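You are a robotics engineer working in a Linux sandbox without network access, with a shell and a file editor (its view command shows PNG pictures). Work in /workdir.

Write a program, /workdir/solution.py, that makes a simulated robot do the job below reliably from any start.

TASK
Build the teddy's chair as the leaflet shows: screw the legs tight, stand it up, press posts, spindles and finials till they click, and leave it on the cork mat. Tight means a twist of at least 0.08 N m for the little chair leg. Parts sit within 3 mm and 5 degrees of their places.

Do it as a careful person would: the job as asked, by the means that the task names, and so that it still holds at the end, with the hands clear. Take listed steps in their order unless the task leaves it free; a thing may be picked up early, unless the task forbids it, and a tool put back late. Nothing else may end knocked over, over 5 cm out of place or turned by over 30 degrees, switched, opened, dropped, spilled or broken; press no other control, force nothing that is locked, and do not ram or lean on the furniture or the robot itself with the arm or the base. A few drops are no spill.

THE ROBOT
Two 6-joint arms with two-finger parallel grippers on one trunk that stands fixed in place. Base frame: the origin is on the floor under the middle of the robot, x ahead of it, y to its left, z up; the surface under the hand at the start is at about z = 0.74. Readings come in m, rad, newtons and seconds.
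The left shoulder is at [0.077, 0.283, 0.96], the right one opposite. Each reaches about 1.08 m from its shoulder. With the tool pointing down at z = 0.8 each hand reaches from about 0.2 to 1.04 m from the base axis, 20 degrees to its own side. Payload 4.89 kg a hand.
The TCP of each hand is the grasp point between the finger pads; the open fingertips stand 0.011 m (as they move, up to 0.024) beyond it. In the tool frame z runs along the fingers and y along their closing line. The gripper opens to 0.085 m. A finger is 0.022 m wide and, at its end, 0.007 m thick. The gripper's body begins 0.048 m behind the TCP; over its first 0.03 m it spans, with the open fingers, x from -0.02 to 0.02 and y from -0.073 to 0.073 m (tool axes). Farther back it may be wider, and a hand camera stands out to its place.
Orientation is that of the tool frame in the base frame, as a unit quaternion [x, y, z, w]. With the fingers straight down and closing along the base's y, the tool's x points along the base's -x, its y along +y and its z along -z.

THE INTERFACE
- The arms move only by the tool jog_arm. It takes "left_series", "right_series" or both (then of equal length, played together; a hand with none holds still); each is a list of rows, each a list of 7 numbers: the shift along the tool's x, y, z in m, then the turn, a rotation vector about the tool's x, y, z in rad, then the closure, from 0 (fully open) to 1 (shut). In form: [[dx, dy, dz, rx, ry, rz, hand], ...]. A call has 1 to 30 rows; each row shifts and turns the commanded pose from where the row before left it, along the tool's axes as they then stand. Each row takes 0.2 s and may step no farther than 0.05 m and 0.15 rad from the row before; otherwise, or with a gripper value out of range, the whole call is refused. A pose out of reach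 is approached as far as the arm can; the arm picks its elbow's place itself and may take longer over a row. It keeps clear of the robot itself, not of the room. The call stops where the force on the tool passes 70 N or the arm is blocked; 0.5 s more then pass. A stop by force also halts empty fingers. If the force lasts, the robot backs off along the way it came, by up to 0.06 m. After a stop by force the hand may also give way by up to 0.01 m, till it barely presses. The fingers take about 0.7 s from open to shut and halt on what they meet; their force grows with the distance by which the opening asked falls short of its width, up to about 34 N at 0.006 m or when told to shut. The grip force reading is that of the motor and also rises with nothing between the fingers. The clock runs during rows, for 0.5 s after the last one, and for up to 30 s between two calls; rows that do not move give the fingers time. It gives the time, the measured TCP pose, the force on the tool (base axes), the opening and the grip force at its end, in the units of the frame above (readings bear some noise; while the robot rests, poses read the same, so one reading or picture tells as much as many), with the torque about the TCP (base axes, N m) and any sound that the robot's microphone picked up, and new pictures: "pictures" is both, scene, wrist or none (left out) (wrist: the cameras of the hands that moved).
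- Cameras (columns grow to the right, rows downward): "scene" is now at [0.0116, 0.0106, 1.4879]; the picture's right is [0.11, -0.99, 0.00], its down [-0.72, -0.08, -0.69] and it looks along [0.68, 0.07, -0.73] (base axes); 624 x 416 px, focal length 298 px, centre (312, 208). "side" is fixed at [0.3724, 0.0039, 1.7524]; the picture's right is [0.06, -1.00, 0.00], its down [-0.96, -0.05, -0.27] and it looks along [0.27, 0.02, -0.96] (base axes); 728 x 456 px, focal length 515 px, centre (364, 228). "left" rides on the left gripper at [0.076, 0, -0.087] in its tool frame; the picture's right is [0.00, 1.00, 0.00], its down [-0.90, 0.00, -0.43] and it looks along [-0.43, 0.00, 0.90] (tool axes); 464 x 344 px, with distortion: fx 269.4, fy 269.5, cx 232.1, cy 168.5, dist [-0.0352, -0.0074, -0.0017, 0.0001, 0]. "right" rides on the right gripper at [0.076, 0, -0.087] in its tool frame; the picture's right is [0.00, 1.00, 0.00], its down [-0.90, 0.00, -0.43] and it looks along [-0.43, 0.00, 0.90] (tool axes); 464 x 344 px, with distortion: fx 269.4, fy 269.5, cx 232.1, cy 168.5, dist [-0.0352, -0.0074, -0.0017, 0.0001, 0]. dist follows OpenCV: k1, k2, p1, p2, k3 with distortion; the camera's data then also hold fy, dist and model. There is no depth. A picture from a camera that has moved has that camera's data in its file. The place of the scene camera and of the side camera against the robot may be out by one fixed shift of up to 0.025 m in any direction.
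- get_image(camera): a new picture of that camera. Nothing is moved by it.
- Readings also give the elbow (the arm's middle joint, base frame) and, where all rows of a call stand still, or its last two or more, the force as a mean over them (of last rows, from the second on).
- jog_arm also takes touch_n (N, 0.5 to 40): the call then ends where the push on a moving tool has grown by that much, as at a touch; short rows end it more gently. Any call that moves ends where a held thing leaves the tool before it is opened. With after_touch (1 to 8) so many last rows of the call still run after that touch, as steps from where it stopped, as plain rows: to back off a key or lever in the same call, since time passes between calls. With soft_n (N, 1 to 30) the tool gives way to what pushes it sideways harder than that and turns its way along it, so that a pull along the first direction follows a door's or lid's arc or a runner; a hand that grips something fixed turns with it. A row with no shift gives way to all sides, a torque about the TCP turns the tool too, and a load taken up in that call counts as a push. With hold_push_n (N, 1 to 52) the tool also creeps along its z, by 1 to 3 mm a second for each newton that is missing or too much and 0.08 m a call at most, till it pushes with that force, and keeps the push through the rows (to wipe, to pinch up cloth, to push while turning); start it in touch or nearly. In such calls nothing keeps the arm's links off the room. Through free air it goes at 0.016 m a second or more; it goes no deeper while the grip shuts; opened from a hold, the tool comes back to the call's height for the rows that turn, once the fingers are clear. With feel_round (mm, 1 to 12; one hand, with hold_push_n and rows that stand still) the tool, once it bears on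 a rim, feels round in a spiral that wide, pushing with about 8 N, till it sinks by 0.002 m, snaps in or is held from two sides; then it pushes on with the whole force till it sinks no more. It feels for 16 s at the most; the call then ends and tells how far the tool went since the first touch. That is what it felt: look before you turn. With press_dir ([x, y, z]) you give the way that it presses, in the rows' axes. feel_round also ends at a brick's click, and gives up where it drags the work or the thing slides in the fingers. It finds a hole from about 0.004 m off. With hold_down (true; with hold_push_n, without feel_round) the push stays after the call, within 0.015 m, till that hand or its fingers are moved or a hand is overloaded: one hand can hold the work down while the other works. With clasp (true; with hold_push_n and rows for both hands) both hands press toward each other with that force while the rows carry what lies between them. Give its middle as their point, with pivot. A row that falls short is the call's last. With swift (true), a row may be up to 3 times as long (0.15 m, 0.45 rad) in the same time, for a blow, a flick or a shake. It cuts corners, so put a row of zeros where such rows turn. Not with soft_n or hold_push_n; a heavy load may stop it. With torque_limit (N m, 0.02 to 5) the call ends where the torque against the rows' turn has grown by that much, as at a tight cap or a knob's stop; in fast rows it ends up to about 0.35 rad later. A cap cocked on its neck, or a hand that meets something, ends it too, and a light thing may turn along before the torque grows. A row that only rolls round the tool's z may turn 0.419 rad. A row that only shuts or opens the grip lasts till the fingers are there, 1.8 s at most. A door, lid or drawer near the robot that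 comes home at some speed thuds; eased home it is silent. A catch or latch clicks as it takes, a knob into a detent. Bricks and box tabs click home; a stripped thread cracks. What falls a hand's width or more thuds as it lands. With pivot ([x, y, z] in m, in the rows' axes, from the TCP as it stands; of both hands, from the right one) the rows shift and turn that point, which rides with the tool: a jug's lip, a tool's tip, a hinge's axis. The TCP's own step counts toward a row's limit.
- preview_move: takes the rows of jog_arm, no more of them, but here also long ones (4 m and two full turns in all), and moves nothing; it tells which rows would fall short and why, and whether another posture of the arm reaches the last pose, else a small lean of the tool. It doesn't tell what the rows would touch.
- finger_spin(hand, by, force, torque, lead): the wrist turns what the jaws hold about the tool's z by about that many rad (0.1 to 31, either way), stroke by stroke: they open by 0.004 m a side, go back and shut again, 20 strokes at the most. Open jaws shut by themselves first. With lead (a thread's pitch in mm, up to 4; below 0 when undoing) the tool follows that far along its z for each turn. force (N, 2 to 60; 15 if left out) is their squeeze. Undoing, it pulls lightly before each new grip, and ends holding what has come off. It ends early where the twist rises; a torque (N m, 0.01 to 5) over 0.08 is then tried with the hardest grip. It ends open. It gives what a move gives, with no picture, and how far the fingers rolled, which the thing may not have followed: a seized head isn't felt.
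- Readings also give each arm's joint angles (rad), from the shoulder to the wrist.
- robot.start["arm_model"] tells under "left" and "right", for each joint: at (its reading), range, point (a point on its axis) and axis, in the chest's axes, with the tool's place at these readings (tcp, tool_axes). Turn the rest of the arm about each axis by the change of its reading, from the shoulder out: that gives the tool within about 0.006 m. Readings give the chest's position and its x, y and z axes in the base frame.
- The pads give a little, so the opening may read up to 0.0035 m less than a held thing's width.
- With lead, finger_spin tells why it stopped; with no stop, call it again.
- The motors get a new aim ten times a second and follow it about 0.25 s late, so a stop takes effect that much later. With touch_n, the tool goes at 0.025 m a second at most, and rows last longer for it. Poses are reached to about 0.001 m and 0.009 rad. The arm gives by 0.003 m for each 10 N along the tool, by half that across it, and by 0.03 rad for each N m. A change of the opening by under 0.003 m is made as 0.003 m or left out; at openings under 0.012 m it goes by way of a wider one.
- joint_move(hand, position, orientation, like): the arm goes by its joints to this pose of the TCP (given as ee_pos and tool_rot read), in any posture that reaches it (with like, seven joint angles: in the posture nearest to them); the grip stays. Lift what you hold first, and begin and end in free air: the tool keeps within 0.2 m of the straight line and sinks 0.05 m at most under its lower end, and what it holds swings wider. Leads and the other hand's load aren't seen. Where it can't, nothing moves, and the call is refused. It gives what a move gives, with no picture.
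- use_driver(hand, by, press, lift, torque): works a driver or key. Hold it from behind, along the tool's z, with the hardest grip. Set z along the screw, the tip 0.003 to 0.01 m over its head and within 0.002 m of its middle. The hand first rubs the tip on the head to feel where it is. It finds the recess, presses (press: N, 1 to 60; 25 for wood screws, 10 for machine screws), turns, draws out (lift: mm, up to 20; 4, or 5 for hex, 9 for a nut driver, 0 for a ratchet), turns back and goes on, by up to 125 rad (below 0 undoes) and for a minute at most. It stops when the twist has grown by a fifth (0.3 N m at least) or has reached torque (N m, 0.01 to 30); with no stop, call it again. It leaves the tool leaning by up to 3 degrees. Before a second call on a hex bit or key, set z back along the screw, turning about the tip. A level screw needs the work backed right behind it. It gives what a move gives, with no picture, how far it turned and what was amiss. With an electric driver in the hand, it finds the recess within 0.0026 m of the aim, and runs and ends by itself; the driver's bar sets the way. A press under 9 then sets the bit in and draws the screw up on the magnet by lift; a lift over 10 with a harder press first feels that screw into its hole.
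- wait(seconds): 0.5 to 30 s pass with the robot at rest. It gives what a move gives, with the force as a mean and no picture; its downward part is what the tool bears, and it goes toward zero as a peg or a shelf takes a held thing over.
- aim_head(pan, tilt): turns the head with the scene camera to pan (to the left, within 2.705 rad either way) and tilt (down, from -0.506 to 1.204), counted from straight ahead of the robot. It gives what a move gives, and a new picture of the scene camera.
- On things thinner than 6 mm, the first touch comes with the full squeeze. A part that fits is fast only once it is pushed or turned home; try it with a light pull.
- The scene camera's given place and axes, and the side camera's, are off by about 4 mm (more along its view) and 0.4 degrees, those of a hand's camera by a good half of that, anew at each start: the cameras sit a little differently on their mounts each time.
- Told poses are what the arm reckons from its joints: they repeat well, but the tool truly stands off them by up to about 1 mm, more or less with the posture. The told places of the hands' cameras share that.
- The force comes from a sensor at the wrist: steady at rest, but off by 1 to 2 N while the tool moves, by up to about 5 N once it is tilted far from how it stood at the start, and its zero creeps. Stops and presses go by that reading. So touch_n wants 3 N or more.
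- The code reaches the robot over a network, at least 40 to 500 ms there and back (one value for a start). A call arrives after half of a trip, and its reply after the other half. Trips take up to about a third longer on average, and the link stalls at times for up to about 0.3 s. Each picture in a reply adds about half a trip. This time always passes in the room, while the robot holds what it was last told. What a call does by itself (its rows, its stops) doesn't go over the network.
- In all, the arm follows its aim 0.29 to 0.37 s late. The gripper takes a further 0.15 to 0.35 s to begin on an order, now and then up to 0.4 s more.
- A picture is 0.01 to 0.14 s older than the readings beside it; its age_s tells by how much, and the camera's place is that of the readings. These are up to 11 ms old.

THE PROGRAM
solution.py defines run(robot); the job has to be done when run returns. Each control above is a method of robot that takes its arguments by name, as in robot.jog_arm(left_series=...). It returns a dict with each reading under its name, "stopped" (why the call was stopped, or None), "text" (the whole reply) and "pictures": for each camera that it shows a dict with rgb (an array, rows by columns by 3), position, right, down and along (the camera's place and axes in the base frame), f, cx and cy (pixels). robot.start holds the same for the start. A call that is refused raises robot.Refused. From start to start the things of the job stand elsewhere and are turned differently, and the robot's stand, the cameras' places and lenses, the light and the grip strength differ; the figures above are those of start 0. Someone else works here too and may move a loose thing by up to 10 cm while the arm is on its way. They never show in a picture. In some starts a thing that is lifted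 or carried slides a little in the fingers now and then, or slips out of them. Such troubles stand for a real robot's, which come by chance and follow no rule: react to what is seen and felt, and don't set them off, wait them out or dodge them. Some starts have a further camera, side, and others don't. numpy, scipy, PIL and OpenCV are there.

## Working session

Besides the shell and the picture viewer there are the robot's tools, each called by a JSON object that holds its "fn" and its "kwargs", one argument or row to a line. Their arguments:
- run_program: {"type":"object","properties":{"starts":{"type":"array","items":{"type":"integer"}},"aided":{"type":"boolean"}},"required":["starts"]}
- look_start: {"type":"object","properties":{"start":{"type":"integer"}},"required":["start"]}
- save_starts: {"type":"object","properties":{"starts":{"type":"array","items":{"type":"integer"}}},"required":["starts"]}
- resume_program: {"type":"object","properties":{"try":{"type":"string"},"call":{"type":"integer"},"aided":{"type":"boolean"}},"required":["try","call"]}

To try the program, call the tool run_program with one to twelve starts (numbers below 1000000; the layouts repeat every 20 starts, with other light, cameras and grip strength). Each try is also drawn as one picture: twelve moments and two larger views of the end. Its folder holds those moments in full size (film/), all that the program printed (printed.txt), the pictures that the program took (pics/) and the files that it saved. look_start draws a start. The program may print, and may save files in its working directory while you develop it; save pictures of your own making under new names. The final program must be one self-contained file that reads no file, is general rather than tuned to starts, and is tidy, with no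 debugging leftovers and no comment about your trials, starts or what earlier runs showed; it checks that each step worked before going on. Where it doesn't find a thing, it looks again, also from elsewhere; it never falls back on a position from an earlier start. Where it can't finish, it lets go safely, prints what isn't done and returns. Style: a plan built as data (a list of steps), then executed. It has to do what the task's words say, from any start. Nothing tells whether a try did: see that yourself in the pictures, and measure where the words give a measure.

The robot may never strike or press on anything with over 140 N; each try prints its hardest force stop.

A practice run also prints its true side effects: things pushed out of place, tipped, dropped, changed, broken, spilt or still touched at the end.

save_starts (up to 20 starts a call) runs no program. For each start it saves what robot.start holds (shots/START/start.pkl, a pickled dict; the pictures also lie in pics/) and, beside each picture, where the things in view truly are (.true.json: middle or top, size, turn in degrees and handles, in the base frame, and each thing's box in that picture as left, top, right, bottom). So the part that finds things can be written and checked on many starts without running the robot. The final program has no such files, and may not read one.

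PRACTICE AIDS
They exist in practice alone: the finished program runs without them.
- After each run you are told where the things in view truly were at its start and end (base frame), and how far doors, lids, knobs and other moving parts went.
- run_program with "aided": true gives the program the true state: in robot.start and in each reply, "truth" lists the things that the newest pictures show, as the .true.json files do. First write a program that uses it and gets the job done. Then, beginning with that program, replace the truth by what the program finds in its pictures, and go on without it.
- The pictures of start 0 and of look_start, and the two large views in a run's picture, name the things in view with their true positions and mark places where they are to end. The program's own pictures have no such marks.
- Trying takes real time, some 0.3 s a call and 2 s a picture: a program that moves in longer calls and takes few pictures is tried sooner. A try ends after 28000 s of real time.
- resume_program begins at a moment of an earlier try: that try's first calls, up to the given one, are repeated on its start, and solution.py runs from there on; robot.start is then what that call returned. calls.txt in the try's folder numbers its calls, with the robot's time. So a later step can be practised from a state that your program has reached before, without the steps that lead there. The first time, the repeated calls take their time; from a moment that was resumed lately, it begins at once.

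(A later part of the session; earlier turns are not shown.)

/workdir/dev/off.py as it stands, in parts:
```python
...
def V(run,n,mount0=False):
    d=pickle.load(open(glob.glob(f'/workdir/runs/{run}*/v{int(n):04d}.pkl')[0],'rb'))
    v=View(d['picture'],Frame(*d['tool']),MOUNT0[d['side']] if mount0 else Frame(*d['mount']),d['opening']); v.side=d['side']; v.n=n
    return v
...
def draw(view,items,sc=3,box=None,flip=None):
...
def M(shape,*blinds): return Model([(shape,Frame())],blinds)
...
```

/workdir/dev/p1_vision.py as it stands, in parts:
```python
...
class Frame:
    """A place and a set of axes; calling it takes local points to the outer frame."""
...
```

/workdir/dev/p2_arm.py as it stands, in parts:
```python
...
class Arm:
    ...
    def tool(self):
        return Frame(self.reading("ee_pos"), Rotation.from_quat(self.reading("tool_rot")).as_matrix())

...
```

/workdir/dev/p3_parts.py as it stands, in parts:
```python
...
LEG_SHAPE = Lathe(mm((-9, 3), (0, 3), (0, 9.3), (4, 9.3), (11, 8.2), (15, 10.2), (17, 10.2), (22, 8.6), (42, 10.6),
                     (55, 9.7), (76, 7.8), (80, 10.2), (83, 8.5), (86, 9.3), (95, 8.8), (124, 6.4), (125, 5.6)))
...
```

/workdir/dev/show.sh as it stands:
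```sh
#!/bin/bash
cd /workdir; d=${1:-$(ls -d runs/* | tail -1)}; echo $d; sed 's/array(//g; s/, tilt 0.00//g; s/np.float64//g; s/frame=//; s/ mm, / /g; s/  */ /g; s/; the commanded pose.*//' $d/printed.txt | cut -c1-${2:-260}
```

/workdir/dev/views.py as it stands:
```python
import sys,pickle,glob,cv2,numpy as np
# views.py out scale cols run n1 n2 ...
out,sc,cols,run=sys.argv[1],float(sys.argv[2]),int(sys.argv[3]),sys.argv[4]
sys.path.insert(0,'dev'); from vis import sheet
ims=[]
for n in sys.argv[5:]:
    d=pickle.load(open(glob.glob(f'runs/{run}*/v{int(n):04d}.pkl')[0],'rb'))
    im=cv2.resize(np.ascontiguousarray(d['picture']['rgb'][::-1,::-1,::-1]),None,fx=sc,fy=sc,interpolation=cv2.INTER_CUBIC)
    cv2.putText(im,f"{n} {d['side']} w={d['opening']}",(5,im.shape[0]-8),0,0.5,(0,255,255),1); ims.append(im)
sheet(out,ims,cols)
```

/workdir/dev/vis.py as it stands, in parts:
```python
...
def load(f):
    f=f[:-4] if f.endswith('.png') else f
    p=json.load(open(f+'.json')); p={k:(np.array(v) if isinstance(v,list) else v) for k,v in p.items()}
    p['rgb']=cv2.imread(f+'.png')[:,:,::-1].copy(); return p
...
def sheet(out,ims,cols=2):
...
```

```bash
cd /workdir; bash dev/show.sh runs/018_start1 200 | grep -v TRUE | head -150
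```

```text
runs/018_start1
#0 t=0.0 STEP 0 find the mat and the trays
#3 t=5.6 survey [ 672. -120. 750.] yaw 12.00 {'left': [712. 228. 760.] yaw -6.00, 'right': [ 712. -440. 760.] yaw -0.00} [0.96 0.59 0.67]
#3 t=5.6 STEP 1 set up the right camera
#5 t=11.7 find seat Fit([ 692.5 -134.4 762. ] yaw 10.71, share=1.0, shares=[1., 1., 1., 1., 1.])) [ 672. -120. 762.] yaw 12.00
#15 t=37.2 calib right 20 [1.43 3.92 0.37] [ 0.09 0.12 -0.07] [0.09 0.17 0.39]
#15 t=37.2 mat Fit([ 689.7 -130.6 744. ] yaw 10.64, share=0.8317757009345794, shares=[0.83])) [ 689.3 -130.7 762. ] yaw 10.79
#16 t=37.2 STEP 2 find the right tray
#18 t=43.8 tray right Fit([ 719.4 -455. 760. ] yaw -0.20, share=0.9271523178807947, shares=[0.93]))
#18 t=43.8 STEP 3 set up the left camera
#21 t=51.2 find seat Fit([ 688.6 -128.1 762. ] yaw 11.06, share=0.5909090909090909, shares=[0.52, 1. , 0.56, 0.56, 0.67])) [ 689.3 -130.7 762. ] yaw 10.79
#31 t=77.1 calib left 19 [-1.53 -1.63 -3.28] [-0.13 0.01 0.06] [0.05 0.12 0.33]
#31 t=77.1 mat Fit([ 689.7 -130.4 744. ] yaw 10.89, share=0.8295880149812734, shares=[0.83])) [ 689.7 -130.6 762. ] yaw 11.02
#32 t=77.1 STEP 4 find the left tray
#34 t=84.8 tray left Fit([725.9 220.7 760. ] yaw -4.91, share=0.98125, shares=[0.98]))
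#34 t=84.8 STEP 5 screw in part 1 (leg)
#36 t=88.1 tray 1.0 [-0.55 -0.06 0. ]
#36 t=88.1 part leg 0.88 [-0.58 0.17 0. ] 0.0
#38 t=91.0 grip 0.0204
#41 t=97.8 seat 0.96 [ 689.6 -130.2 762. ] yaw 11.13 [0.03 0.32 0. ]
#41 t=97.8 held 0.52 [ 0.6 -0. 85.1] [ 0.55 0. -6.17] [ 0. 3.45 -0. ] 0.0204
#45 t=102.6 touch True [0.74 0.04 8.3 ]
#46 t=119.9 felt [-1.56 0.04 3.6 ]
#47 t=122.7 turned 3.53 [-1.06 0.64 2.6 ] [0.04 0.06 0. ] None
#54 t=136.6 turned 9.13 [ 2.24 -2.16 2.5 ] [ 0.01 -0.06 0. ] None
#62 t=150.9 turned 14.73 [-0.26 -0.36 1.3 ] [0.08 0.13 0.01] None
#68 t=163.9 turned 20.33 [-0.66 -0.36 -0.2 ] [0.09 0.16 0. ] None
#74 t=176.2 turned 25.12 [-0.76 -1.56 -1.4 ] [-0.06 0.02 -0.09] stopped in row 14 (left hand): the torque grew by the amount asked
#76 t=179.1 STEP 6 bring the seat within reach
#78 t=186.1 seat 0.87 [ 692.3 -127.8 762. ] yaw 14.67 [3.04 1.92 0. ]
#85 t=197.1 STEP 7 screw in part 2 (leg)
#87 t=200.8 tray 1.0 [ 0.2 -0.46 0. ]
#87 t=200.8 part leg 0.85 [-0.42 0. 0. ] 0.0
#89 t=204.0 grip 0.0204
#92 t=210.5 seat 0.85 [ 689.1 -126.6 762. ] yaw 14.28 [2.68 0.57 0. ]
#92 t=210.5 held 0.44 [ 0.38 -0. 85.2 ] [ 0.88 -0. -5.21] [ 0. 2.73 -0. ] 0.0204
#97 t=216.5 touch True [-0.25 0.22 8.2 ]
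#98 t=234.4 felt [-1.25 3.02 3.7 ]
#99 t=237.2 turned 3.57 [-0.05 3.52 2.9 ] [ 0.2 -0.03 0.02] None
#108 t=253.0 turned 9.17 [ 1.45 -1.88 2.4 ] [-0.08 -0.12 0.02] None
#115 t=266.3 turned 14.77 [-0.75 -0.58 2.7 ] [0.12 0.05 0.01] None
#120 t=278.0 turned 20.36 [-0.55 -0.48 0. ] [0.06 0.14 0.02] None
#129 t=293.1 turned 25.2 [-0.05 -0.08 -1. ] [ 0.2 0.07 -0.09] stopped in row 14 (left hand): the torque grew by the amount asked
#131 t=296.1 STEP 8 screw in part 3 (leg)
#133 t=301.8 tray 1.0 [0.19 0.23 0. ]
#133 t=301.8 part leg 0.75 [0.33 0.09 0. ] 0.0
#135 t=304.9 grip 0.0204
#138 t=312.0 seat 0.69 [ 691.5 -124. 762. ] yaw 12.07 [2.92 1.94 0. ]
#138 t=312.0 held 0.42 [ 0.06 -0. 85.3 ] [ 1.54 0. -1.91] [ 0. -0.14 -0. ] 0.0204
#142 t=317.8 touch True [ 0.67 -0.43 4.1 ]
#143 t=320.6 turned 3.65 [ 0.77 -0.43 3.5 ] [0.11 0.06 0.01] None
#148 t=332.0 turned 9.25 [ 0.17 -0.23 1.8 ] [0.14 0.04 0.01] None
#154 t=344.4 turned 14.85 [ 0.07 -0.33 0.6 ] [ 0.13 -0.07 -0.01] None
#161 t=358.0 turned 20.45 [ 0.17 -0.13 0.4 ] [0.1 0.11 0.02] None
#167 t=370.4 turned 25.16 [ 0.37 -0.43 -0.9 ] [-0.02 -0.08 0.01] stopped in row 14 (left hand): the torque grew by the amount asked
#169 t=373.3 STEP 9 screw in part 4 (leg)
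#171 t=378.9 tray 1.0 [-0.05 0.06 0. ]
#171 t=378.9 part leg 0.73 [0.33 0.22 0. ] 0.0
#178 t=386.8 grip 0.0204
#181 t=393.3 seat 0.75 [ 692.4 -124.2 762. ] yaw 11.78 [ 0.83 -0.44 0. ]
#181 t=393.3 held 0.43 [ 0.15 -0. 84.6 ] [-0.33 0. -7.76] [ 0. 5.39 -0. ] 0.0204
#183 t=396.6 touch True [ 0.13 -0.58 8.5 ]
#184 t=413.9 felt [2.93 0.82 7.2 ]
screw in part 4 (leg): a leg did not go in
#184 t=413.9 TROUBLE
#192 t=425.6 seat 0.75 [ 692.6 -124.2 762. ] yaw 11.89 [ 0.15 -0.05 0. ]
#192 t=425.6 held 0.58 [ 0.15 -0. 84.6 ] [ 2.77 -0. -4.31] [0. 0.36 0. ] 0.0204
#194 t=429.7 touch True [0.48 0.18 2.6 ]
#195 t=432.4 turned 3.47 [ 0.88 -0.02 2. ] [ 0.09 -0.12 0.02] None
#201 t=444.7 turned 9.07 [ 0.18 -0.12 2.6 ] [-0.01 0.08 0.01] None
#208 t=458.2 turned 14.66 [ 0.28 -0.02 1.5 ] [-0.02 0.04 0.01] None
#214 t=470.5 turned 20.25 [ 0.18 -0.22 0.7 ] [0.08 0.17 0.02] None
#221 t=483.8 turned 25.22 [ 0.38 -0.22 -1.5 ] [ 0.1 -0.15 -0.05] stopped in row 14 (left hand): the torque grew by the amount asked
#223 t=486.7 STEP 10 stand the chair up
#223 t=486.7 place (0.035635418009423825, [ 684.7 -110.4 887. ] yaw 150.00, 0.03863541800942383, 0.017134644311506575)
#226 t=497.0 seat 0.8 [ 692.4 -124.4 762. ] yaw 11.64 [-0.14 -0.15 0. ]
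#232 t=508.4 lifted [-0.2 0. -4.3] [ 0.15 0.15 -0.01]
#234 t=513.6 turned [-0.9 0.6 -3.2] [-0.29 -0.18 0. ]
#239 t=521.8 grip 0.0179 [ 4.6 -2.4 -0.9] [-0.3 -0.3 -2.7]
#245 t=533.7 rolled 0.0179
#248 t=537.2 down [-0.29 -0.09 0.2 ]
#255 t=553.1 find seat Fit([ 686.1 -111. 887. ] yaw 150.48, share=0.9694915254237289, shares=[0.95, 1. , 0.88, 1. , 1. , 1. , 1. , 1. ])) [ 684.7 -110.4 887. ] yaw 150.00
#255 t=553.1 STEP 11 press in part 5 (back post)
#257 t=568.7 tray 1.0 [-0.24 0.44 0. ]
#257 t=568.7 part back post 0.85 [0.27 0.11 0. ] 0.0
#260 t=572.8 grip 0.0115
#263 t=579.1 seat 0.94 [ 686.4 -111.1 887. ] yaw 150.63 [-0.3 -0.07 0. ]
#263 t=579.1 held 0.82 [ 0.64 -0. 97.5 ] [ 1.27 -0. -2.79] [ 0. 0.02 -0. ] 0.0115
#265 t=583.6 touch True [-0.07 0.11 1.2 ]
#266 t=585.5 push 13 [668.6 -25.3 985.4] [-0.2 -0.3 11.7]
#267 t=587.5 TEXT heard: snap
#267 t=587.5 push 21 [669.2 -24.8 984.3] [-2.6 0.6 21.1]
#272 t=593.7 STEP 12 press in part 6 (back post)
#274 t=598.5 tray 1.0 [ 0.33 -0.27 0. ]
#274 t=598.5 part back post 0.9 [ 0.17 -0.11 0. ] 0.0
#276 t=601.7 grip 0.0115
#279 t=609.2 seat 0.93 [ 686.4 -111.4 887. ] yaw 149.76 [-0.15 0.27 0. ]
#279 t=609.2 held 0.97 [-0.38 -0. 97. ] [ 0.67 0. -1.87] [0. 0.79 0. ] 0.0115
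#281 t=613.7 touch True [-0.11 0. 1. ]
#282 t=615.6 push 13 [ 602.8 -138.8 984.7] [-1.6 -0.2 12.9]
#283 t=617.5 TEXT heard: snap
#283 t=617.5 push 21 [ 603. -138.9 983.9] [-2.9 -0.9 20. ]
#287 t=622.6 STEP 13 press in part 7 (arm post)
#289 t=626.9 tray 1.0 [-0.21 -0.06 0. ]
#289 t=626.9 part arm post 0.83 [-0.11 0.22 0. ] 0.0
#291 t=629.8 grip 0.0165
#294 t=638.7 seat 0.88 [ 686.3 -110.8 887. ] yaw 149.86 [ 0.33 -0.47 0. ]
#294 t=638.7 held 0.69 [-0.1 0. 42.8] [ 1.99 0. -2.83] [-0. 1.62 0. ] 0.0165
#296 t=643.4 touch True [0.21 0.53 1.7 ]
#297 t=645.3 push 13 [750.3 -70.7 931.1] [-0.9 0.3 11.9]
#298 t=647.3 TEXT heard: snap
#298 t=647.3 push 21 [750.8 -70.5 929.8] [-1.2 0.5 20.3]
#303 t=653.2 STEP 14 press in part 8 (arm post)
#305 t=659.3 tray 1.0 [-0.08 -0.37 0. ]
#305 t=659.3 part arm post 0.93 [-0.02 0.14 0. ] 0.0
#308 t=663.2 grip 0.0165
#311 t=670.4 seat 0.83 [ 687.2 -110.7 887. ] yaw 149.97 [-0.68 -0.48 0. ]
#311 t=670.4 held 0.7 [ 0.34 0. 41.5 ] [ 2.23 0. -3.62] [-0. 2.85 0. ] 0.0165
#318 t=679.4 touch True [ 0.29 -0.21 1.8 ]
#319 t=681.3 push 13 [ 685.3 -185.3 929.9] [-1.5 -0.6 14.1]
#320 t=683.2 TEXT heard: snap
#320 t=683.2 push 21 [ 685.2 -185.4 928.9] [-2.3 -0.7 20.4]
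#325 t=689.4 STEP 15 put on part 9 (armrest)
#328 t=697.3 tray 0.99 [0.5 0.31 0. ]
#328 t=697.3 part armrest 0.91 [-0.07 0.29 0. ] 0.08
#330 t=701.4 grip 0.0255
#333 t=707.9 seat 0.88 [ 687.3 -110.3 887. ] yaw 150.37 [ 0.09 -0.47 0. ]
#333 t=707.9 held 0.79 [-0.17 0. 21.6 ] [-0.17 -0.24 -0. ] [ 0. -0.94 -0.44] 0.0255
#337 t=712.6 held 0.76 [-0.44 -0.27 21.6 ] [ 0.18 0.04 -0. ] [ 0. 0.13 -0.01] 0.0255
#337 t=712.6 peg 1.0 [-0.02 0.04 0. ]
#356 t=736.3 thread [ -0.3 0.29 121.69] False
#358 t=744.3 down [-0.67 0.54 60.09] 1.54
#359 t=746.2 push 8 [ 648.8 -164.6 968.6] [ 0.2 -0.6 6.6]
#364 t=751.8 STEP 16 put on part 10 (armrest)
#366 t=756.5 tray 0.99 [-0.5 -0.53 0. ]
#366 t=756.5 part armrest 0.95 [0.21 0.11 0. ] -0.02
#368 t=759.9 grip 0.0255
#375 t=777.2 tray 1.0 [0.66 0.23 0. ]
#375 t=777.2 part armrest 0.91 [0.34 0.91 0. ] -0.06
#377 t=781.1 grip 0.0255
#380 t=787.5 seat 0.85 [ 687.4 -110.4 887. ] yaw 150.38 [-0.16 0.02 0. ]
#380 t=787.5 held 0.8 [-0.29 -0. 23.7 ] [-0.2 -0.22 -0. ] [-0. -0.9 -0.24] 0.0255
#384 t=792.2 held 0.75 [-0.62 -0.15 23.7 ] [ 0.02 -0.06 -0. ] [ 0. -0.17 -0.03] 0.0255
#384 t=792.2 peg 0.74 [ 0.01 -0.27 0. ]
#393 t=806.9 thread [ -0.38 0.18 121.75] False
#395 t=815.0 down [-0.95 0.25 60.67] 0.5700000000000001
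#396 t=816.9 push 8 [714.7 -49.7 971. ] [-0.1 -0.3 7.2]
#400 t=821.2 STEP 17 press in part 11 (spindle)
#403 t=828.7 tray 1.0 [-0.33 0.38 0. ]
#403 t=828.7 part spindle 0.73 [-0.45 -0.28 0. ] 0.0
```

View /workdir/runs/018_start2/film.png

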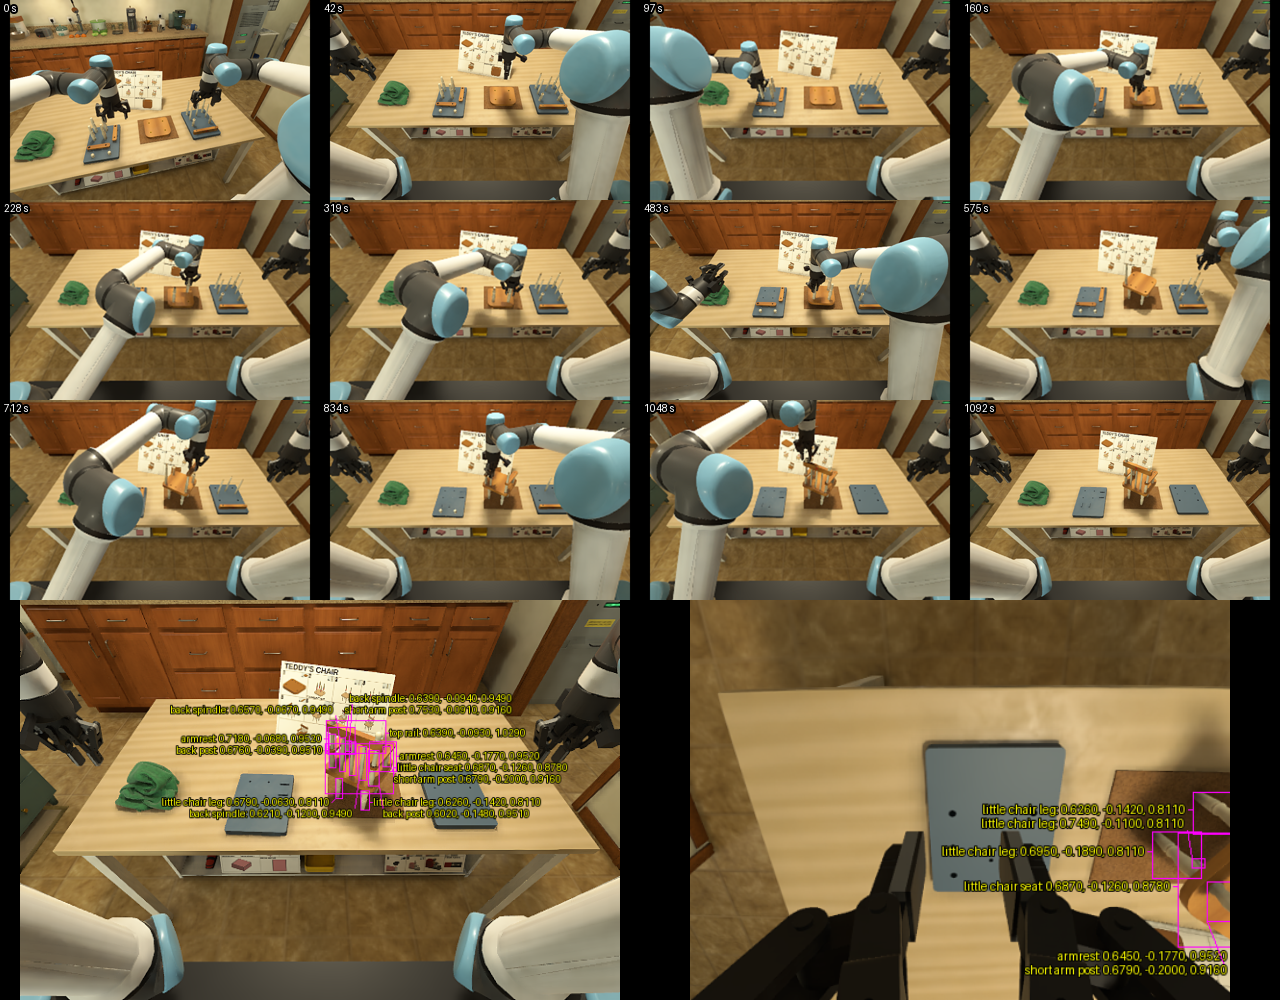

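```bash
cd /workdir && bash dev/show.sh runs/018_start1 200 | grep -v TRUE | sed -n 150,200p; for s in 2 3 4; do echo == $s; bash dev/show.sh runs/018_start$s 170 | grep -E "TROUBLE|felt|touch|calib|survey|mat Fit|^[a-z]|thread|TEXT stop|thud|place|rolled|lifted" ; done
```

```text
#403 t=828.7 part spindle 0.73 [-0.45 -0.28 0. ] 0.0
#406 t=832.8 grip 0.0104
#409 t=840.0 seat 0.89 [ 687.3 -110.8 887. ] yaw 150.07 [-0.06 0.47 0. ]
#409 t=840.0 held 0.94 [-0.3 -0. 92. ] [ 1.71 0. -5.35] [0. 3.89 0. ] 0.0104
#412 t=845.8 touch True [ 0.28 -0.09 1.6 ]
#413 t=847.8 push 13 [653.6 -54. 980.2] [-0.7 -0.4 13.8]
#414 t=849.7 TEXT heard: snap
#414 t=849.7 push 21 [654.1 -53.9 979.2] [-1.7 -1. 19.9]
#419 t=855.5 STEP 18 press in part 12 (spindle)
#421 t=860.1 tray 1.0 [ 0.04 -0.25 0. ]
#421 t=860.1 part spindle 0.88 [-0.51 -0.14 0. ] 0.0
#423 t=863.2 grip 0.0104
#426 t=870.8 seat 0.87 [ 687.3 -110.7 887. ] yaw 150.04 [ 0.07 -0.1 0. ]
#426 t=870.8 held 0.93 [ 0.28 0. 91.9 ] [-5.48 0. 12.16] [-0. 2.46 -0. ] 0.0104
#428 t=875.7 touch True [-0.24 0.2 1.5 ]
#429 t=877.7 push 13 [637.9 -80.8 980. ] [-0.9 0.2 12.5]
#430 t=879.6 TEXT heard: snap
#430 t=879.6 push 21 [637.8 -80.7 977.9] [-2. -1.5 19.3]
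#435 t=885.4 STEP 19 press in part 13 (spindle)
#437 t=889.6 tray 1.0 [0.2 0.44 0. ]
#437 t=889.6 part spindle 0.82 [-0.02 -0.02 0. ] 0.0
#439 t=892.8 grip 0.0104
#442 t=900.1 seat 0.72 [ 687.7 -110.5 887. ] yaw 149.98 [-0.31 -0.43 0. ]
#442 t=900.1 held 0.52 [-0.61 -0. 92.1 ] [-3.53 0. 3.5 ] [ 0. -2.98 -0. ] 0.0104
#444 t=905.2 touch True [-0.2 0.19 1.3 ]
#445 t=907.1 TEXT heard: snap
#445 t=907.1 push 13 [ 621.4 -109.2 979. ] [-1.3 -0.5 13.1]
#450 t=913.1 STEP 20 put on part 14 (top rail)
#452 t=919.8 tray 1.0 [ 0.2 -0.77 0. ]
#452 t=919.8 part top rail 0.96 [0.63 0.16 0. ] -0.04
#454 t=922.9 grip 0.0179
#457 t=931.5 seat 0.8 [ 687.4 -110.6 887. ] yaw 150.06 [0.25 0.23 0. ]
#457 t=931.5 held 0.75 [ 0. -0. 27.6] [-0.52 -0.2 -0. ] [-0. -0.37 -0.11] 0.0179
#460 t=938.0 touch True [ 0.15 -0.4 0.4 ]
#461 t=939.9 push 10 [ 637.4 -81.8 1039.9] [-0.7 0.2 9.5]
#465 t=944.2 STEP 21 press in part 15 (finial)
#468 t=951.8 tray 1.0 [0.37 0.13 0. ]
#468 t=951.8 part finial 0.65 [-0.89 -0.26 0. ] 0.0
#470 t=955.1 grip 0.0
press in part 15 (finial): the hand did not get a good hold of a finial
#471 t=956.6 TROUBLE
#478 t=969.8 tray 1.0 [-0.08 -0.01 0. ]
#478 t=969.8 part finial 0.21 [5.99 6.94 0. ] 0.0
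press in part 15 (finial): a finial is not where it was
#478 t=969.8 TROUBLE
#485 t=981.6 tray 1.0 [-0.27 0.09 0. ]
#485 t=981.6 part finial 0.18 [5.07 2.79 0. ] 0.0
press in part 15 (finial): a finial is not where it was
#485 t=981.6 TROUBLE
Not done: press in part 15 (finial); press in part 16 (finial); look the chair over
== 2
runs/018_start2
#3 t=6.6 survey [ 680. -144. 750.] yaw -0.00 {'left': [644. 192. 760.] yaw -3.00, 'right': [ 668. -448. 760.] yaw -0.00} [0.96 0.6 0.65]
#15 t=39.1 calib right 20 [ 0.66 -0.59 2.11] [-0.06 -0.02 0.01] [0.05 0.1 0.27]
#15 t=39.1 mat Fit([ 691.9 -153.4 744. ] yaw -1.05, share=0.7890772128060264, shares=[0.79])) [ 691.8 -153.3 762. ] yaw -1.03
#31 t=82.0 calib left 19 [-2.76 -0.04 2.21] [ 0.15 -0.16 -0.03] [0.09 0.14 0.37]
#31 t=82.0 mat Fit([ 691.6 -154.2 744. ] yaw -1.54, share=0.6880907372400756, shares=[0.69])) [ 691.6 -154.1 762. ] yaw -1.41
#44 t=107.5 touch True [ 0.06 -0.32 8.4 ]
#45 t=125.0 felt [-2.34 -0.62 3.4 ]
#91 t=225.3 touch True [0.03 0.22 4. ]
#129 t=307.9 touch True [-0.74 -0.35 9.1 ]
#130 t=314.2 felt [-1.84 2.65 4. ]
#169 t=399.2 touch True [ 0.54 -0.09 4.4 ]
#197 t=461.2 place (0.026077110415550057, [ 681.6 -124.2 887. ] yaw 145.00, 0.030077110415550057, 0.015354822773852583)
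#204 t=482.8 lifted [ 0.5 0.2 -4.4] [ 0.15 0.21 -0.01]
#217 t=511.4 rolled 0.018
#237 t=562.0 touch True [ 0.23 -0.07 1.6 ]
#254 t=594.3 touch True [0.83 0.02 1.3 ]
#268 t=624.4 touch True [-0.1 0.42 1.5 ]
#285 t=659.4 touch True [ 0.45 -0.11 1.6 ]
#318 t=715.6 thread [ -0.06 0.25 122.1 ] False
#355 t=785.0 thread [ -0.21 0.77 121.85] False
#375 t=828.6 touch True [-0.25 -0.22 1.5 ]
#402 t=878.4 touch True [ 0.33 -0.6 1.5 ]
#417 t=908.1 touch True [0.08 0.05 1.6 ]
#435 t=945.8 touch True [0.24 0.03 0.4 ]
#450 t=976.2 touch True [-0.21 -0. 3.7 ]
#467 t=1008.7 touch True [-0.09 0.28 1.5 ]
#478 t=1051.8 TEXT stopped in row 1 (left hand): the held thing left the tool
look the chair over: the left hand lost what it held
#478 t=1051.8 TROUBLE
== 3
runs/018_start3
#3 t=6.2 survey [620. 20. 750.] yaw 12.00 {'left': [660. 324. 760.] yaw 27.00, 'right': [ 644. -296. 760.] yaw -0.00} [0.92 0.6 0.67]
#15 t=43.0 calib right 18 [-0.94 -1.77 -1.12] [-0.02 -0.1 -0.01] [0.1 0.18 0.46]
#15 t=43.0 mat Fit([654.9 18.3 744. ] yaw 12.49, share=0.7088846880907372, shares=[0.71])) [655.1 18.3 762. ] yaw 12.49
#31 t=88.6 calib left 20 [-1.68 -2.15 1.77] [-0.14 0.21 0.13] [0.09 0.17 0.3 ]
#31 t=88.6 mat Fit([654.7 18.1 744. ] yaw 12.26, share=0.8007518796992481, shares=[0.8])) [655.2 17.7 762. ] yaw 12.32
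#44 t=117.1 touch True [-0.48 -0.01 4.2 ]
#83 t=209.1 touch True [-0.6 -0.67 4.2 ]
#120 t=299.1 touch True [-0.32 -0.06 4.2 ]
#155 t=385.9 touch True [ 0.13 -0.14 4.3 ]
#186 t=455.1 place (0.051267523019989936, [654.7 18.1 887. ] yaw -175.00, 0.05526752301998994, 0.08118291821785262)
#193 t=477.7 lifted [ 0. 0.1 -4.6] [ 0.09 0.2 -0.02]
#206 t=510.1 rolled 0.0178
#227 t=566.2 touch True [-0.87 -0.06 1.4 ]
#247 t=606.5 touch True [-0.8 -0.37 1.8 ]
#264 t=643.1 touch True [-0.11 0.27 1.7 ]
#285 t=686.4 touch True [-0.41 0.16 1.5 ]
#320 t=752.4 thread [ 0.61 0.39 121.84] False
#356 t=826.7 thread [ -0.18 -0.08 122.34] False
#373 t=870.1 touch True [ 0.13 -0.08 1.5 ]
#399 t=924.0 touch True [ 0.02 -0.09 1.7 ]
#415 t=961.1 touch True [ 0.2 -0.04 1.7 ]
#434 t=1005.4 touch True [ 0.42 -0.18 0.2 ]
#454 t=1045.7 touch True [ 0.39 -0.52 1.7 ]
#470 t=1078.8 touch True [-0.13 0.01 1.9 ]
== 4
runs/018_start4
#3 t=6.2 survey [752. -56. 750.] yaw -21.00 {'left': [708. 256. 760.] yaw 6.00, 'right': [ 724. -400. 760.] yaw -0.00} [0.96 0.62 0.69]
#19 t=55.6 calib right 13 [-3.74 0.47 7.3 ] [-0.32 -0.04 -0.04] [0.07 0.13 0.73]
#19 t=55.6 mat Fit([756.5 -58.5 744. ] yaw -21.70, share=0.7514231499051234, shares=[0.75])) [756.4 -58.3 762. ] yaw -21.62
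#35 t=96.6 calib left 20 [ 1.33 1.36 -0.66] [0.04 0.15 0.06] [0.09 0.15 0.37]
#35 t=96.6 mat Fit([757. -58. 744.] yaw -22.07, share=0.8491620111731844, shares=[0.85])) [756.7 -58. 762. ] yaw -21.89
#49 t=122.2 touch True [-0.08 0.42 4.2 ]
#88 t=205.0 touch True [ 0.13 -0.06 4.1 ]
#125 t=285.3 touch True [-0.48 -0.5 4.3 ]
#161 t=364.1 touch True [-0.27 -0.25 8.4 ]
#162 t=381.5 felt [-1.67 -1.55 3.1 ]
#189 t=439.6 place (0.04238678905097817, [757. -33. 887.] yaw 150.00, 0.04538678905097817, 0.014111521826157492)
#196 t=459.9 lifted [ 0.8 -0.2 -3. ] [0.24 0.19 0. ]
#211 t=493.6 rolled 0.0179
#230 t=541.3 touch True [0.56 0.19 1.4 ]
#247 t=574.0 touch True [0.47 0.15 1.5 ]
#265 t=608.0 touch True [0.55 0.16 1.6 ]
#282 t=641.6 touch True [ 0.28 -0.09 1.4 ]
#311 t=692.3 thread [ -0.06 -0.04 122.11] False
#348 t=757.9 thread [ -0.3 -0.04 121.88] False
#367 t=798.4 touch True [-0.21 -0.33 1.4 ]
#393 t=845.2 touch True [-0.04 0.1 1.4 ]
#411 t=877.2 touch True [ 0.13 -0.26 1.3 ]
#426 t=910.7 touch True [ 0.22 -0.12 0.1 ]
#442 t=941.7 touch True [-0.19 -0.24 1.5 ]
#458 t=972.0 touch True [ 0.14 -0.08 1.7 ]
```

```bash
cd /workdir && grep -h TRUEHELD runs/018_start*/printed.txt | sed 's/array//g; s/  */ /g' | cut -c1-120 | head -80
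```

```text
 TRUEHELD [(([-0.45, -0.74, -0.09]), 179)] seat [(([ 0.35, -0.75, -9. ]), -0.1, 180)]
 TRUEHELD [(([-0.5 , -0.21, -0.1 ]), 179)] seat [(([-0.15, -0.45, -9. ]), -0.3, 180)]
 TRUEHELD [(([-0.48, -0.38, -0.5 ]), 180)] seat [(([ 0.51, -0.04, -9. ]), -0.1, 180)]
 TRUEHELD [(([-0.53, -0.07, 0.2 ]), 179)] seat [(([-0.4 , -0.79, -9. ]), 0.2, 180)]
 TRUEHELD [(([ 0.08, -0.33, -2. ]), 179)] seat [(([-0.56, 0.23, -9. ]), 0.1, 180)]
 TRUEHELD [(([-1.1, 0.5, 0.8]), 0)] seat [(([ 0.61, 0.07, -9. ]), 0.4, 0)]
 TRUEHELD [(([-0.17, -0.26, 0.2 ]), 0)] seat [(([ 0.61, 0.38, -9. ]), 0.2, 0)]
 TRUEHELD [(([0.2, 1. , 0.3]), 0)] seat [(([ 0.66, -0.19, -9. ]), 0.1, 0)]
 TRUEHELD [(([-0.25, -0.75, 0.3 ]), 0)] seat [(([-0.17, -0.27, -9. ]), 0.0, 0)]
 TRUEHELD [(([-0.28, -0.29, -0. ]), 0)] seat [(([-0.32, -0.72, -9. ]), -0.4, 0)]
 TRUEHELD [(([-0.03, -0.19, -0.49]), 1)] seat [(([-0.32, -0.72, -9. ]), -0.4, 0)]
 TRUEHELD [(([-0.36, 0.14, 0.7 ]), 0)] seat [(([ 0.55, -0.62, -9. ]), -0.4, 0)]
 TRUEHELD [(([-0.28, -0.16, 0.22]), 1)] seat [(([ 0.55, -0.62, -9. ]), -0.4, 0)]
 TRUEHELD [(([-0.78, -0.36, -0.4 ]), 1)] seat [(([ 0.73, -0.18, -9. ]), -0.1, 0)]
 TRUEHELD [(([-0.84, -0.7 , -0.3 ]), 0)] seat [(([ 0.75, -0.3 , -9. ]), -0.0, 0)]
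 TRUEHELD [(([-0.36, -0.35, -0.99]), 1)] seat [(([ 0.26, 0.48, -9. ]), 0.0, 0)]
 TRUEHELD [(([-0.62, -0.29, 0.5 ]), 0)] seat [(([ 0.59, 0.55, -9. ]), -0.1, 0)]
 TRUEHELD [(([-1.12, -0.62, 0.5 ]), 179)] seat [(([ 0.8 , 0.22, -9. ]), 0.3, 180)]
 TRUEHELD [(([-0.47, -0.37, 0.2 ]), 180)] seat [(([ 0.29, -0.33, -9. ]), -0.2, 180)]
 TRUEHELD [(([-0.87, -0.17, 0.1 ]), 179)] seat [(([ 0.15, 0.59, -9. ]), 0.1, 180)]
 TRUEHELD [(([-1.36, 0.11, -0.3 ]), 180)] seat [(([ 0.44, -0.79, -9. ]), 0.0, 180)]
 TRUEHELD [(([-0.37, -0.29, 0.4 ]), 0)] seat [(([ 0.07, -0.97, -9. ]), 0.2, 0)]
 TRUEHELD [(([-1.11, -0.21, 0.61]), 1)] seat [(([ 0.46, -1.15, -9. ]), 0.3, 0)]
 TRUEHELD [(([-0.87, 1.36, 0.8 ]), 0)] seat [(([-0.25, -0.99, -9. ]), 0.2, 0)]
 TRUEHELD [(([ 0.88, -1.03, -0.1 ]), 0)] seat [(([ 0.16, -1.32, -9. ]), 0.2, 0)]
 TRUEHELD [(([-2.17, 0.55, -0.11]), 0)] seat [(([ 0.73, -0.17, -9. ]), 0.5, 0)]
 TRUEHELD [(([0.18, 0.19, 0.53]), 1)] seat [(([ 0.73, -0.17, -9. ]), 0.5, 0)]
 TRUEHELD [(([ 0.51, -0.17, 0.2 ]), 0)] seat [(([ 1.26, -0.37, -9. ]), 0.3, 0)]
 TRUEHELD [(([ 0.48, 0.34, -0.1 ]), 0)] seat [(([ 1.26, -0.37, -9. ]), 0.3, 0)]
 TRUEHELD [(([ 1.05, -0.51, -0.8 ]), 1)] seat [(([ 0.35, -1.4 , -9. ]), 0.1, 0)]
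 TRUEHELD [(([ 0.76, -0.64, -0.6 ]), 1)] seat [(([ 0.59, -1.07, -9. ]), -0.1, 0)]
 TRUEHELD [(([ 0.52, -0.53, -0.69]), 1)] seat [(([ 0.45, -1.13, -9. ]), 0.1, 0)]
 TRUEHELD [(([ 0.51, -0.72, -0.4 ]), 0)] seat [(([ 0.29, -1.19, -9. ]), -0.1, 0)]
 TRUEHELD [] seat [(([-0.41, -0.36, -9. ]), 0.3, 0)]
 TRUEHELD [] seat [(([ 0.28, 0.52, -9. ]), 0.2, 0)]
 TRUEHELD [(([-0.27, 0.24, -0.1 ]), 180)] seat [(([ 0.59, 1.25, -9. ]), 0.7, 180)]
 TRUEHELD [(([-1.11, 0.78, 0.49]), 179)] seat [(([-0.01, 0.83, -9. ]), -0.1, 180)]
 TRUEHELD [(([-1.04, 0.87, 0.41]), 180)] seat [(([ 0.16, 0.55, -9. ]), -0.0, 180)]
 TRUEHELD [(([-0.72, 0.54, -0.2 ]), 179)] seat [(([-0.11, 0.41, -9. ]), 0.2, 180)]
 TRUEHELD [(([-1.01, 0.25, 0.6 ]), 0)] seat [(([ 0.43, -0.01, -9. ]), 0.1, 0)]
 TRUEHELD [(([-0.69, 0.65, 0.41]), 0)] seat [(([ 0.38, 0.42, -9. ]), 0.7, 0)]
 TRUEHELD [(([-0.95, -0.24, 0.4 ]), 0)] seat [(([-0.05, -0. , -9. ]), 0.3, 0)]
 TRUEHELD [(([-0.54, -0.29, 0.5 ]), 0)] seat [(([-0.24, 0.31, -9. ]), -0.2, 0)]
 TRUEHELD [(([-0.99, 0.71, -0. ]), 0)] seat [(([ 0.28, 0.32, -9. ]), 1.0, 0)]
 TRUEHELD [(([ 0.1 , 1.07, -0.1 ]), 1)] seat [(([ 0.28, 0.32, -9. ]), 1.0, 0)]
 TRUEHELD [(([0.02, 0.41, 0.6 ]), 0)] seat [(([ 0.34, 0.68, -9. ]), 0.8, 0)]
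 TRUEHELD [(([0.52, 0.85, 0.39]), 1)] seat [(([ 0.34, 0.68, -9. ]), 0.8, 0)]
 TRUEHELD [(([-0.97, 0.4 , 0. ]), 0)] seat [(([-0.17, -0.17, -9. ]), -0.4, 0)]
 TRUEHELD [(([-1.8 , -0.56, -0.39]), 1)] seat [(([-0.14, 0.99, -9. ]), -0.4, 0)]
 TRUEHELD [(([-1. , -0.22, -0.3 ]), 0)] seat [(([-0.08, 0.64, -9. ]), 0.4, 0)]
 TRUEHELD [(([-0.99, -0.51, -0.3 ]), 0)] seat [(([ 0.61, 0.05, -9. ]), 0.5, 0)]
 TRUEHELD [] seat [(([ 0.23, 0.85, -9. ]), 0.6, 0)]
 TRUEHELD [] seat [(([-0.36, 0.92, -9. ]), 0.8, 0)]
 TRUEHELD [(([-0.13, -0.71, -0.3 ]), 180)] seat [(([ 0.47, -0.18, -9. ]), -0.2, 180)]
 TRUEHELD [(([ 0.5 , -0.09, 0.1 ]), 180)] seat [(([-0.35, -0.2 , -9. ]), -0.3, 180)]
 TRUEHELD [(([ 0.68, -0.39, 0.6 ]), 180)] seat [(([ 0.28, -0.15, -9. ]), -0.3, 180)]
 TRUEHELD [(([-0.22, -0.35, -0. ]), 179)] seat [(([-0.43, 0.04, -9. ]), -0.1, 180)]
 TRUEHELD [(([ 0.3, -0. , 0.3]), 0)] seat [(([ 0.08, -0.06, -9. ]), -0.1, 0)]
 TRUEHELD [(([-0.67, -0.34, 0.7 ]), 0)] seat [(([ 0.18, -0.62, -9. ]), -0.4, 0)]
 TRUEHELD [(([-0.23, 0.41, 0.6 ]), 0)] seat [(([-0.7 , -0.12, -9. ]), -0.4, 0)]
 TRUEHELD [(([ 0.46, -0.21, 0.5 ]), 0)] seat [(([ 0.57, -0.52, -9. ]), -0.4, 0)]
 TRUEHELD [(([ 0.12, -0.69, -0.3 ]), 0)] seat [(([-0.15, -0. , -9. ]), -0.2, 0)]
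 TRUEHELD [(([0.08, 0.66, 0.21]), 0)] seat [(([-0.15, -0. , -9. ]), -0.2, 0)]
 TRUEHELD [(([-0.32, -0.02, 0. ]), 0)] seat [(([-0.25, -1.58, -9. ]), -0.2, 0)]
 TRUEHELD [(([ 0.69, 0.12, -0.6 ]), 0)] seat [(([-0.25, -1.58, -9. ]), -0.2, 0)]
 TRUEHELD [(([-1.35, -0.25, -0.89]), 0)] seat [(([-0.37, -0.81, -9. ]), -0.6, 0)]
 TRUEHELD [(([-0.57, -0.7 , -0.2 ]), 0)] seat [(([-0.24, -1.1 , -9. ]), -0.4, 0)]
 TRUEHELD [(([-0.09, -0.23, -0.2 ]), 0)] seat [(([ 0.57, -0.22, -9. ]), -0.4, 0)]
 TRUEHELD [(([0.54, 0.11, 0.1 ]), 0)] seat [(([ 0.4 , -0.47, -9. ]), -0.2, 0)]
 TRUEHELD [] seat [(([-0.17, -0.46, -9. ]), -0.3, 0)]
 TRUEHELD [] seat [(([ 0.14, -0.22, -9. ]), -0.3, 0)]
```

```bash
cd /workdir && python3 dev/views.py tmp/a.png 1.4 3 018_start1 468 478 485 && ls runs/018_start1/film && sed -n 466,473p runs/018_start1/calls.txt && grep -E "^#(468|469|470)" runs/018_start1/trace.txt
```

```text
00_0s.png
01_40s.png
02_85s.png
03_153s.png
04_234s.png
05_322s.png
06_438s.png
07_534s.png
08_665s.png
09_825s.png
10_957s.png
11_982s.png
466 947.3 s jog_arm
467 950.8 s jog_arm
468 951.8 s jog_arm
469 953.6 s jog_arm
470 955.1 s jog_arm
471 956.6 s jog_arm
472 956.7 s get_image
473 958.0 s jog_arm
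#469 settle [-0.02 -0.39  0.4 ] [0. 0. 0.]
```

View /workdir/tmp/a.png

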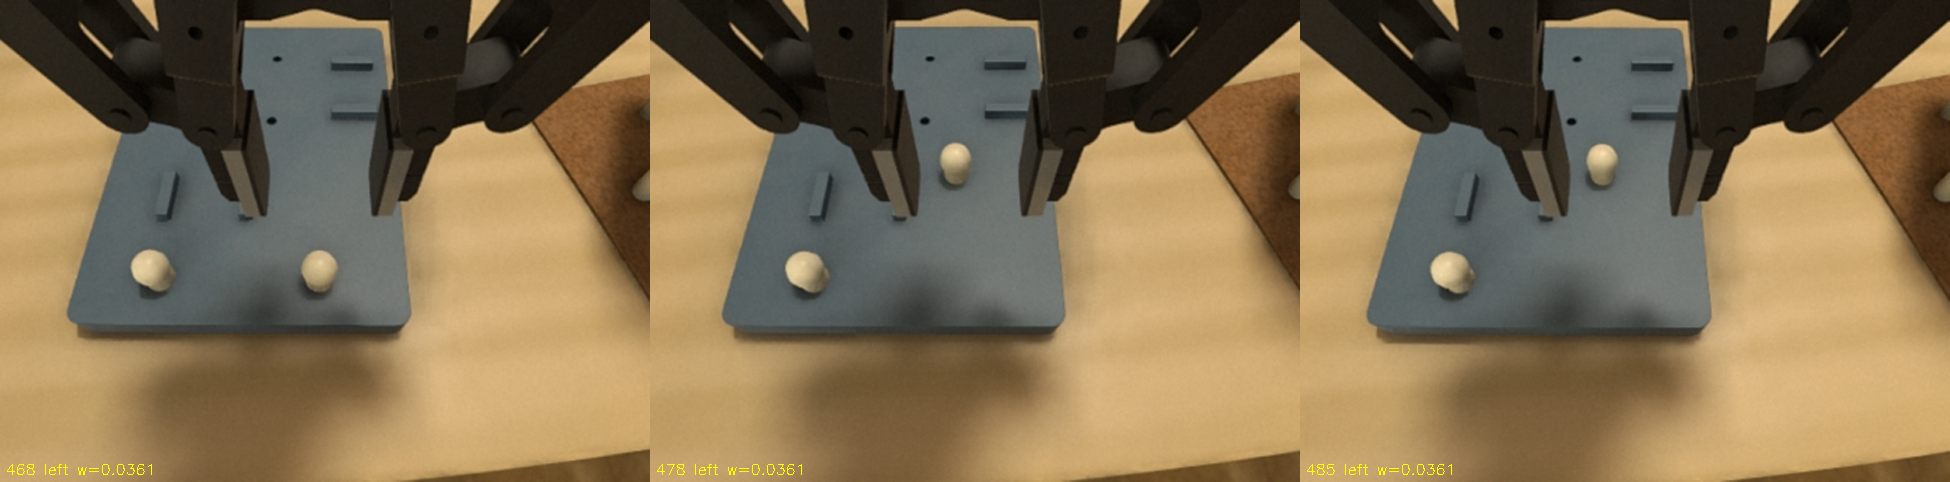

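```bash
cd /workdir && cat > dev/e13.py <<'EOF'
exec(open('/workdir/dev/off.py').read())
def D(run,n): return pickle.load(open(glob.glob(f'/workdir/runs/{run}*/v{int(n):04d}.pkl')[0],'rb'))
def F(x): return Frame(x[1],x[2])
ims=[]
for run,n in [('018_start1',41),('018_start1',92),('018_start1',181),('018_start3',41)]:
    v=V(run,n); d=D(run,n); held=F(d['state']['left']['held'])
    im=draw(v,[(M(LEG_SHAPE),v.tool@held)],sc=4,flip=False); raw=cv2.resize(v.rgb[...,::-1].astype(np.uint8),None,fx=4,fy=4,interpolation=cv2.INTER_CUBIC)
    ims+= [np.ascontiguousarray(x[500:1300,780:1080][::-1,::-1]) for x in (raw,im)]
sheet('tmp/a.png',ims,8)
EOF
python3 dev/e13.py; ls runs/018_start3/v00* runs/018_start3/v01*
```

```text
runs/018_start3/v0005.pkl
runs/018_start3/v0007.pkl
runs/018_start3/v0009.pkl
runs/018_start3/v0011.pkl
runs/018_start3/v0013.pkl
runs/018_start3/v0015.pkl
runs/018_start3/v0018.pkl
runs/018_start3/v0021.pkl
runs/018_start3/v0023.pkl
runs/018_start3/v0025.pkl
runs/018_start3/v0027.pkl
runs/018_start3/v0029.pkl
runs/018_start3/v0031.pkl
runs/018_start3/v0034.pkl
runs/018_start3/v0036.pkl
runs/018_start3/v0041.pkl
runs/018_start3/v0073.pkl
runs/018_start3/v0078.pkl
runs/018_start3/v0112.pkl
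runs/018_start3/v0117.pkl
runs/018_start3/v0147.pkl
runs/018_start3/v0152.pkl
runs/018_start3/v0189.pkl
runs/018_start3/v0198.pkl
```

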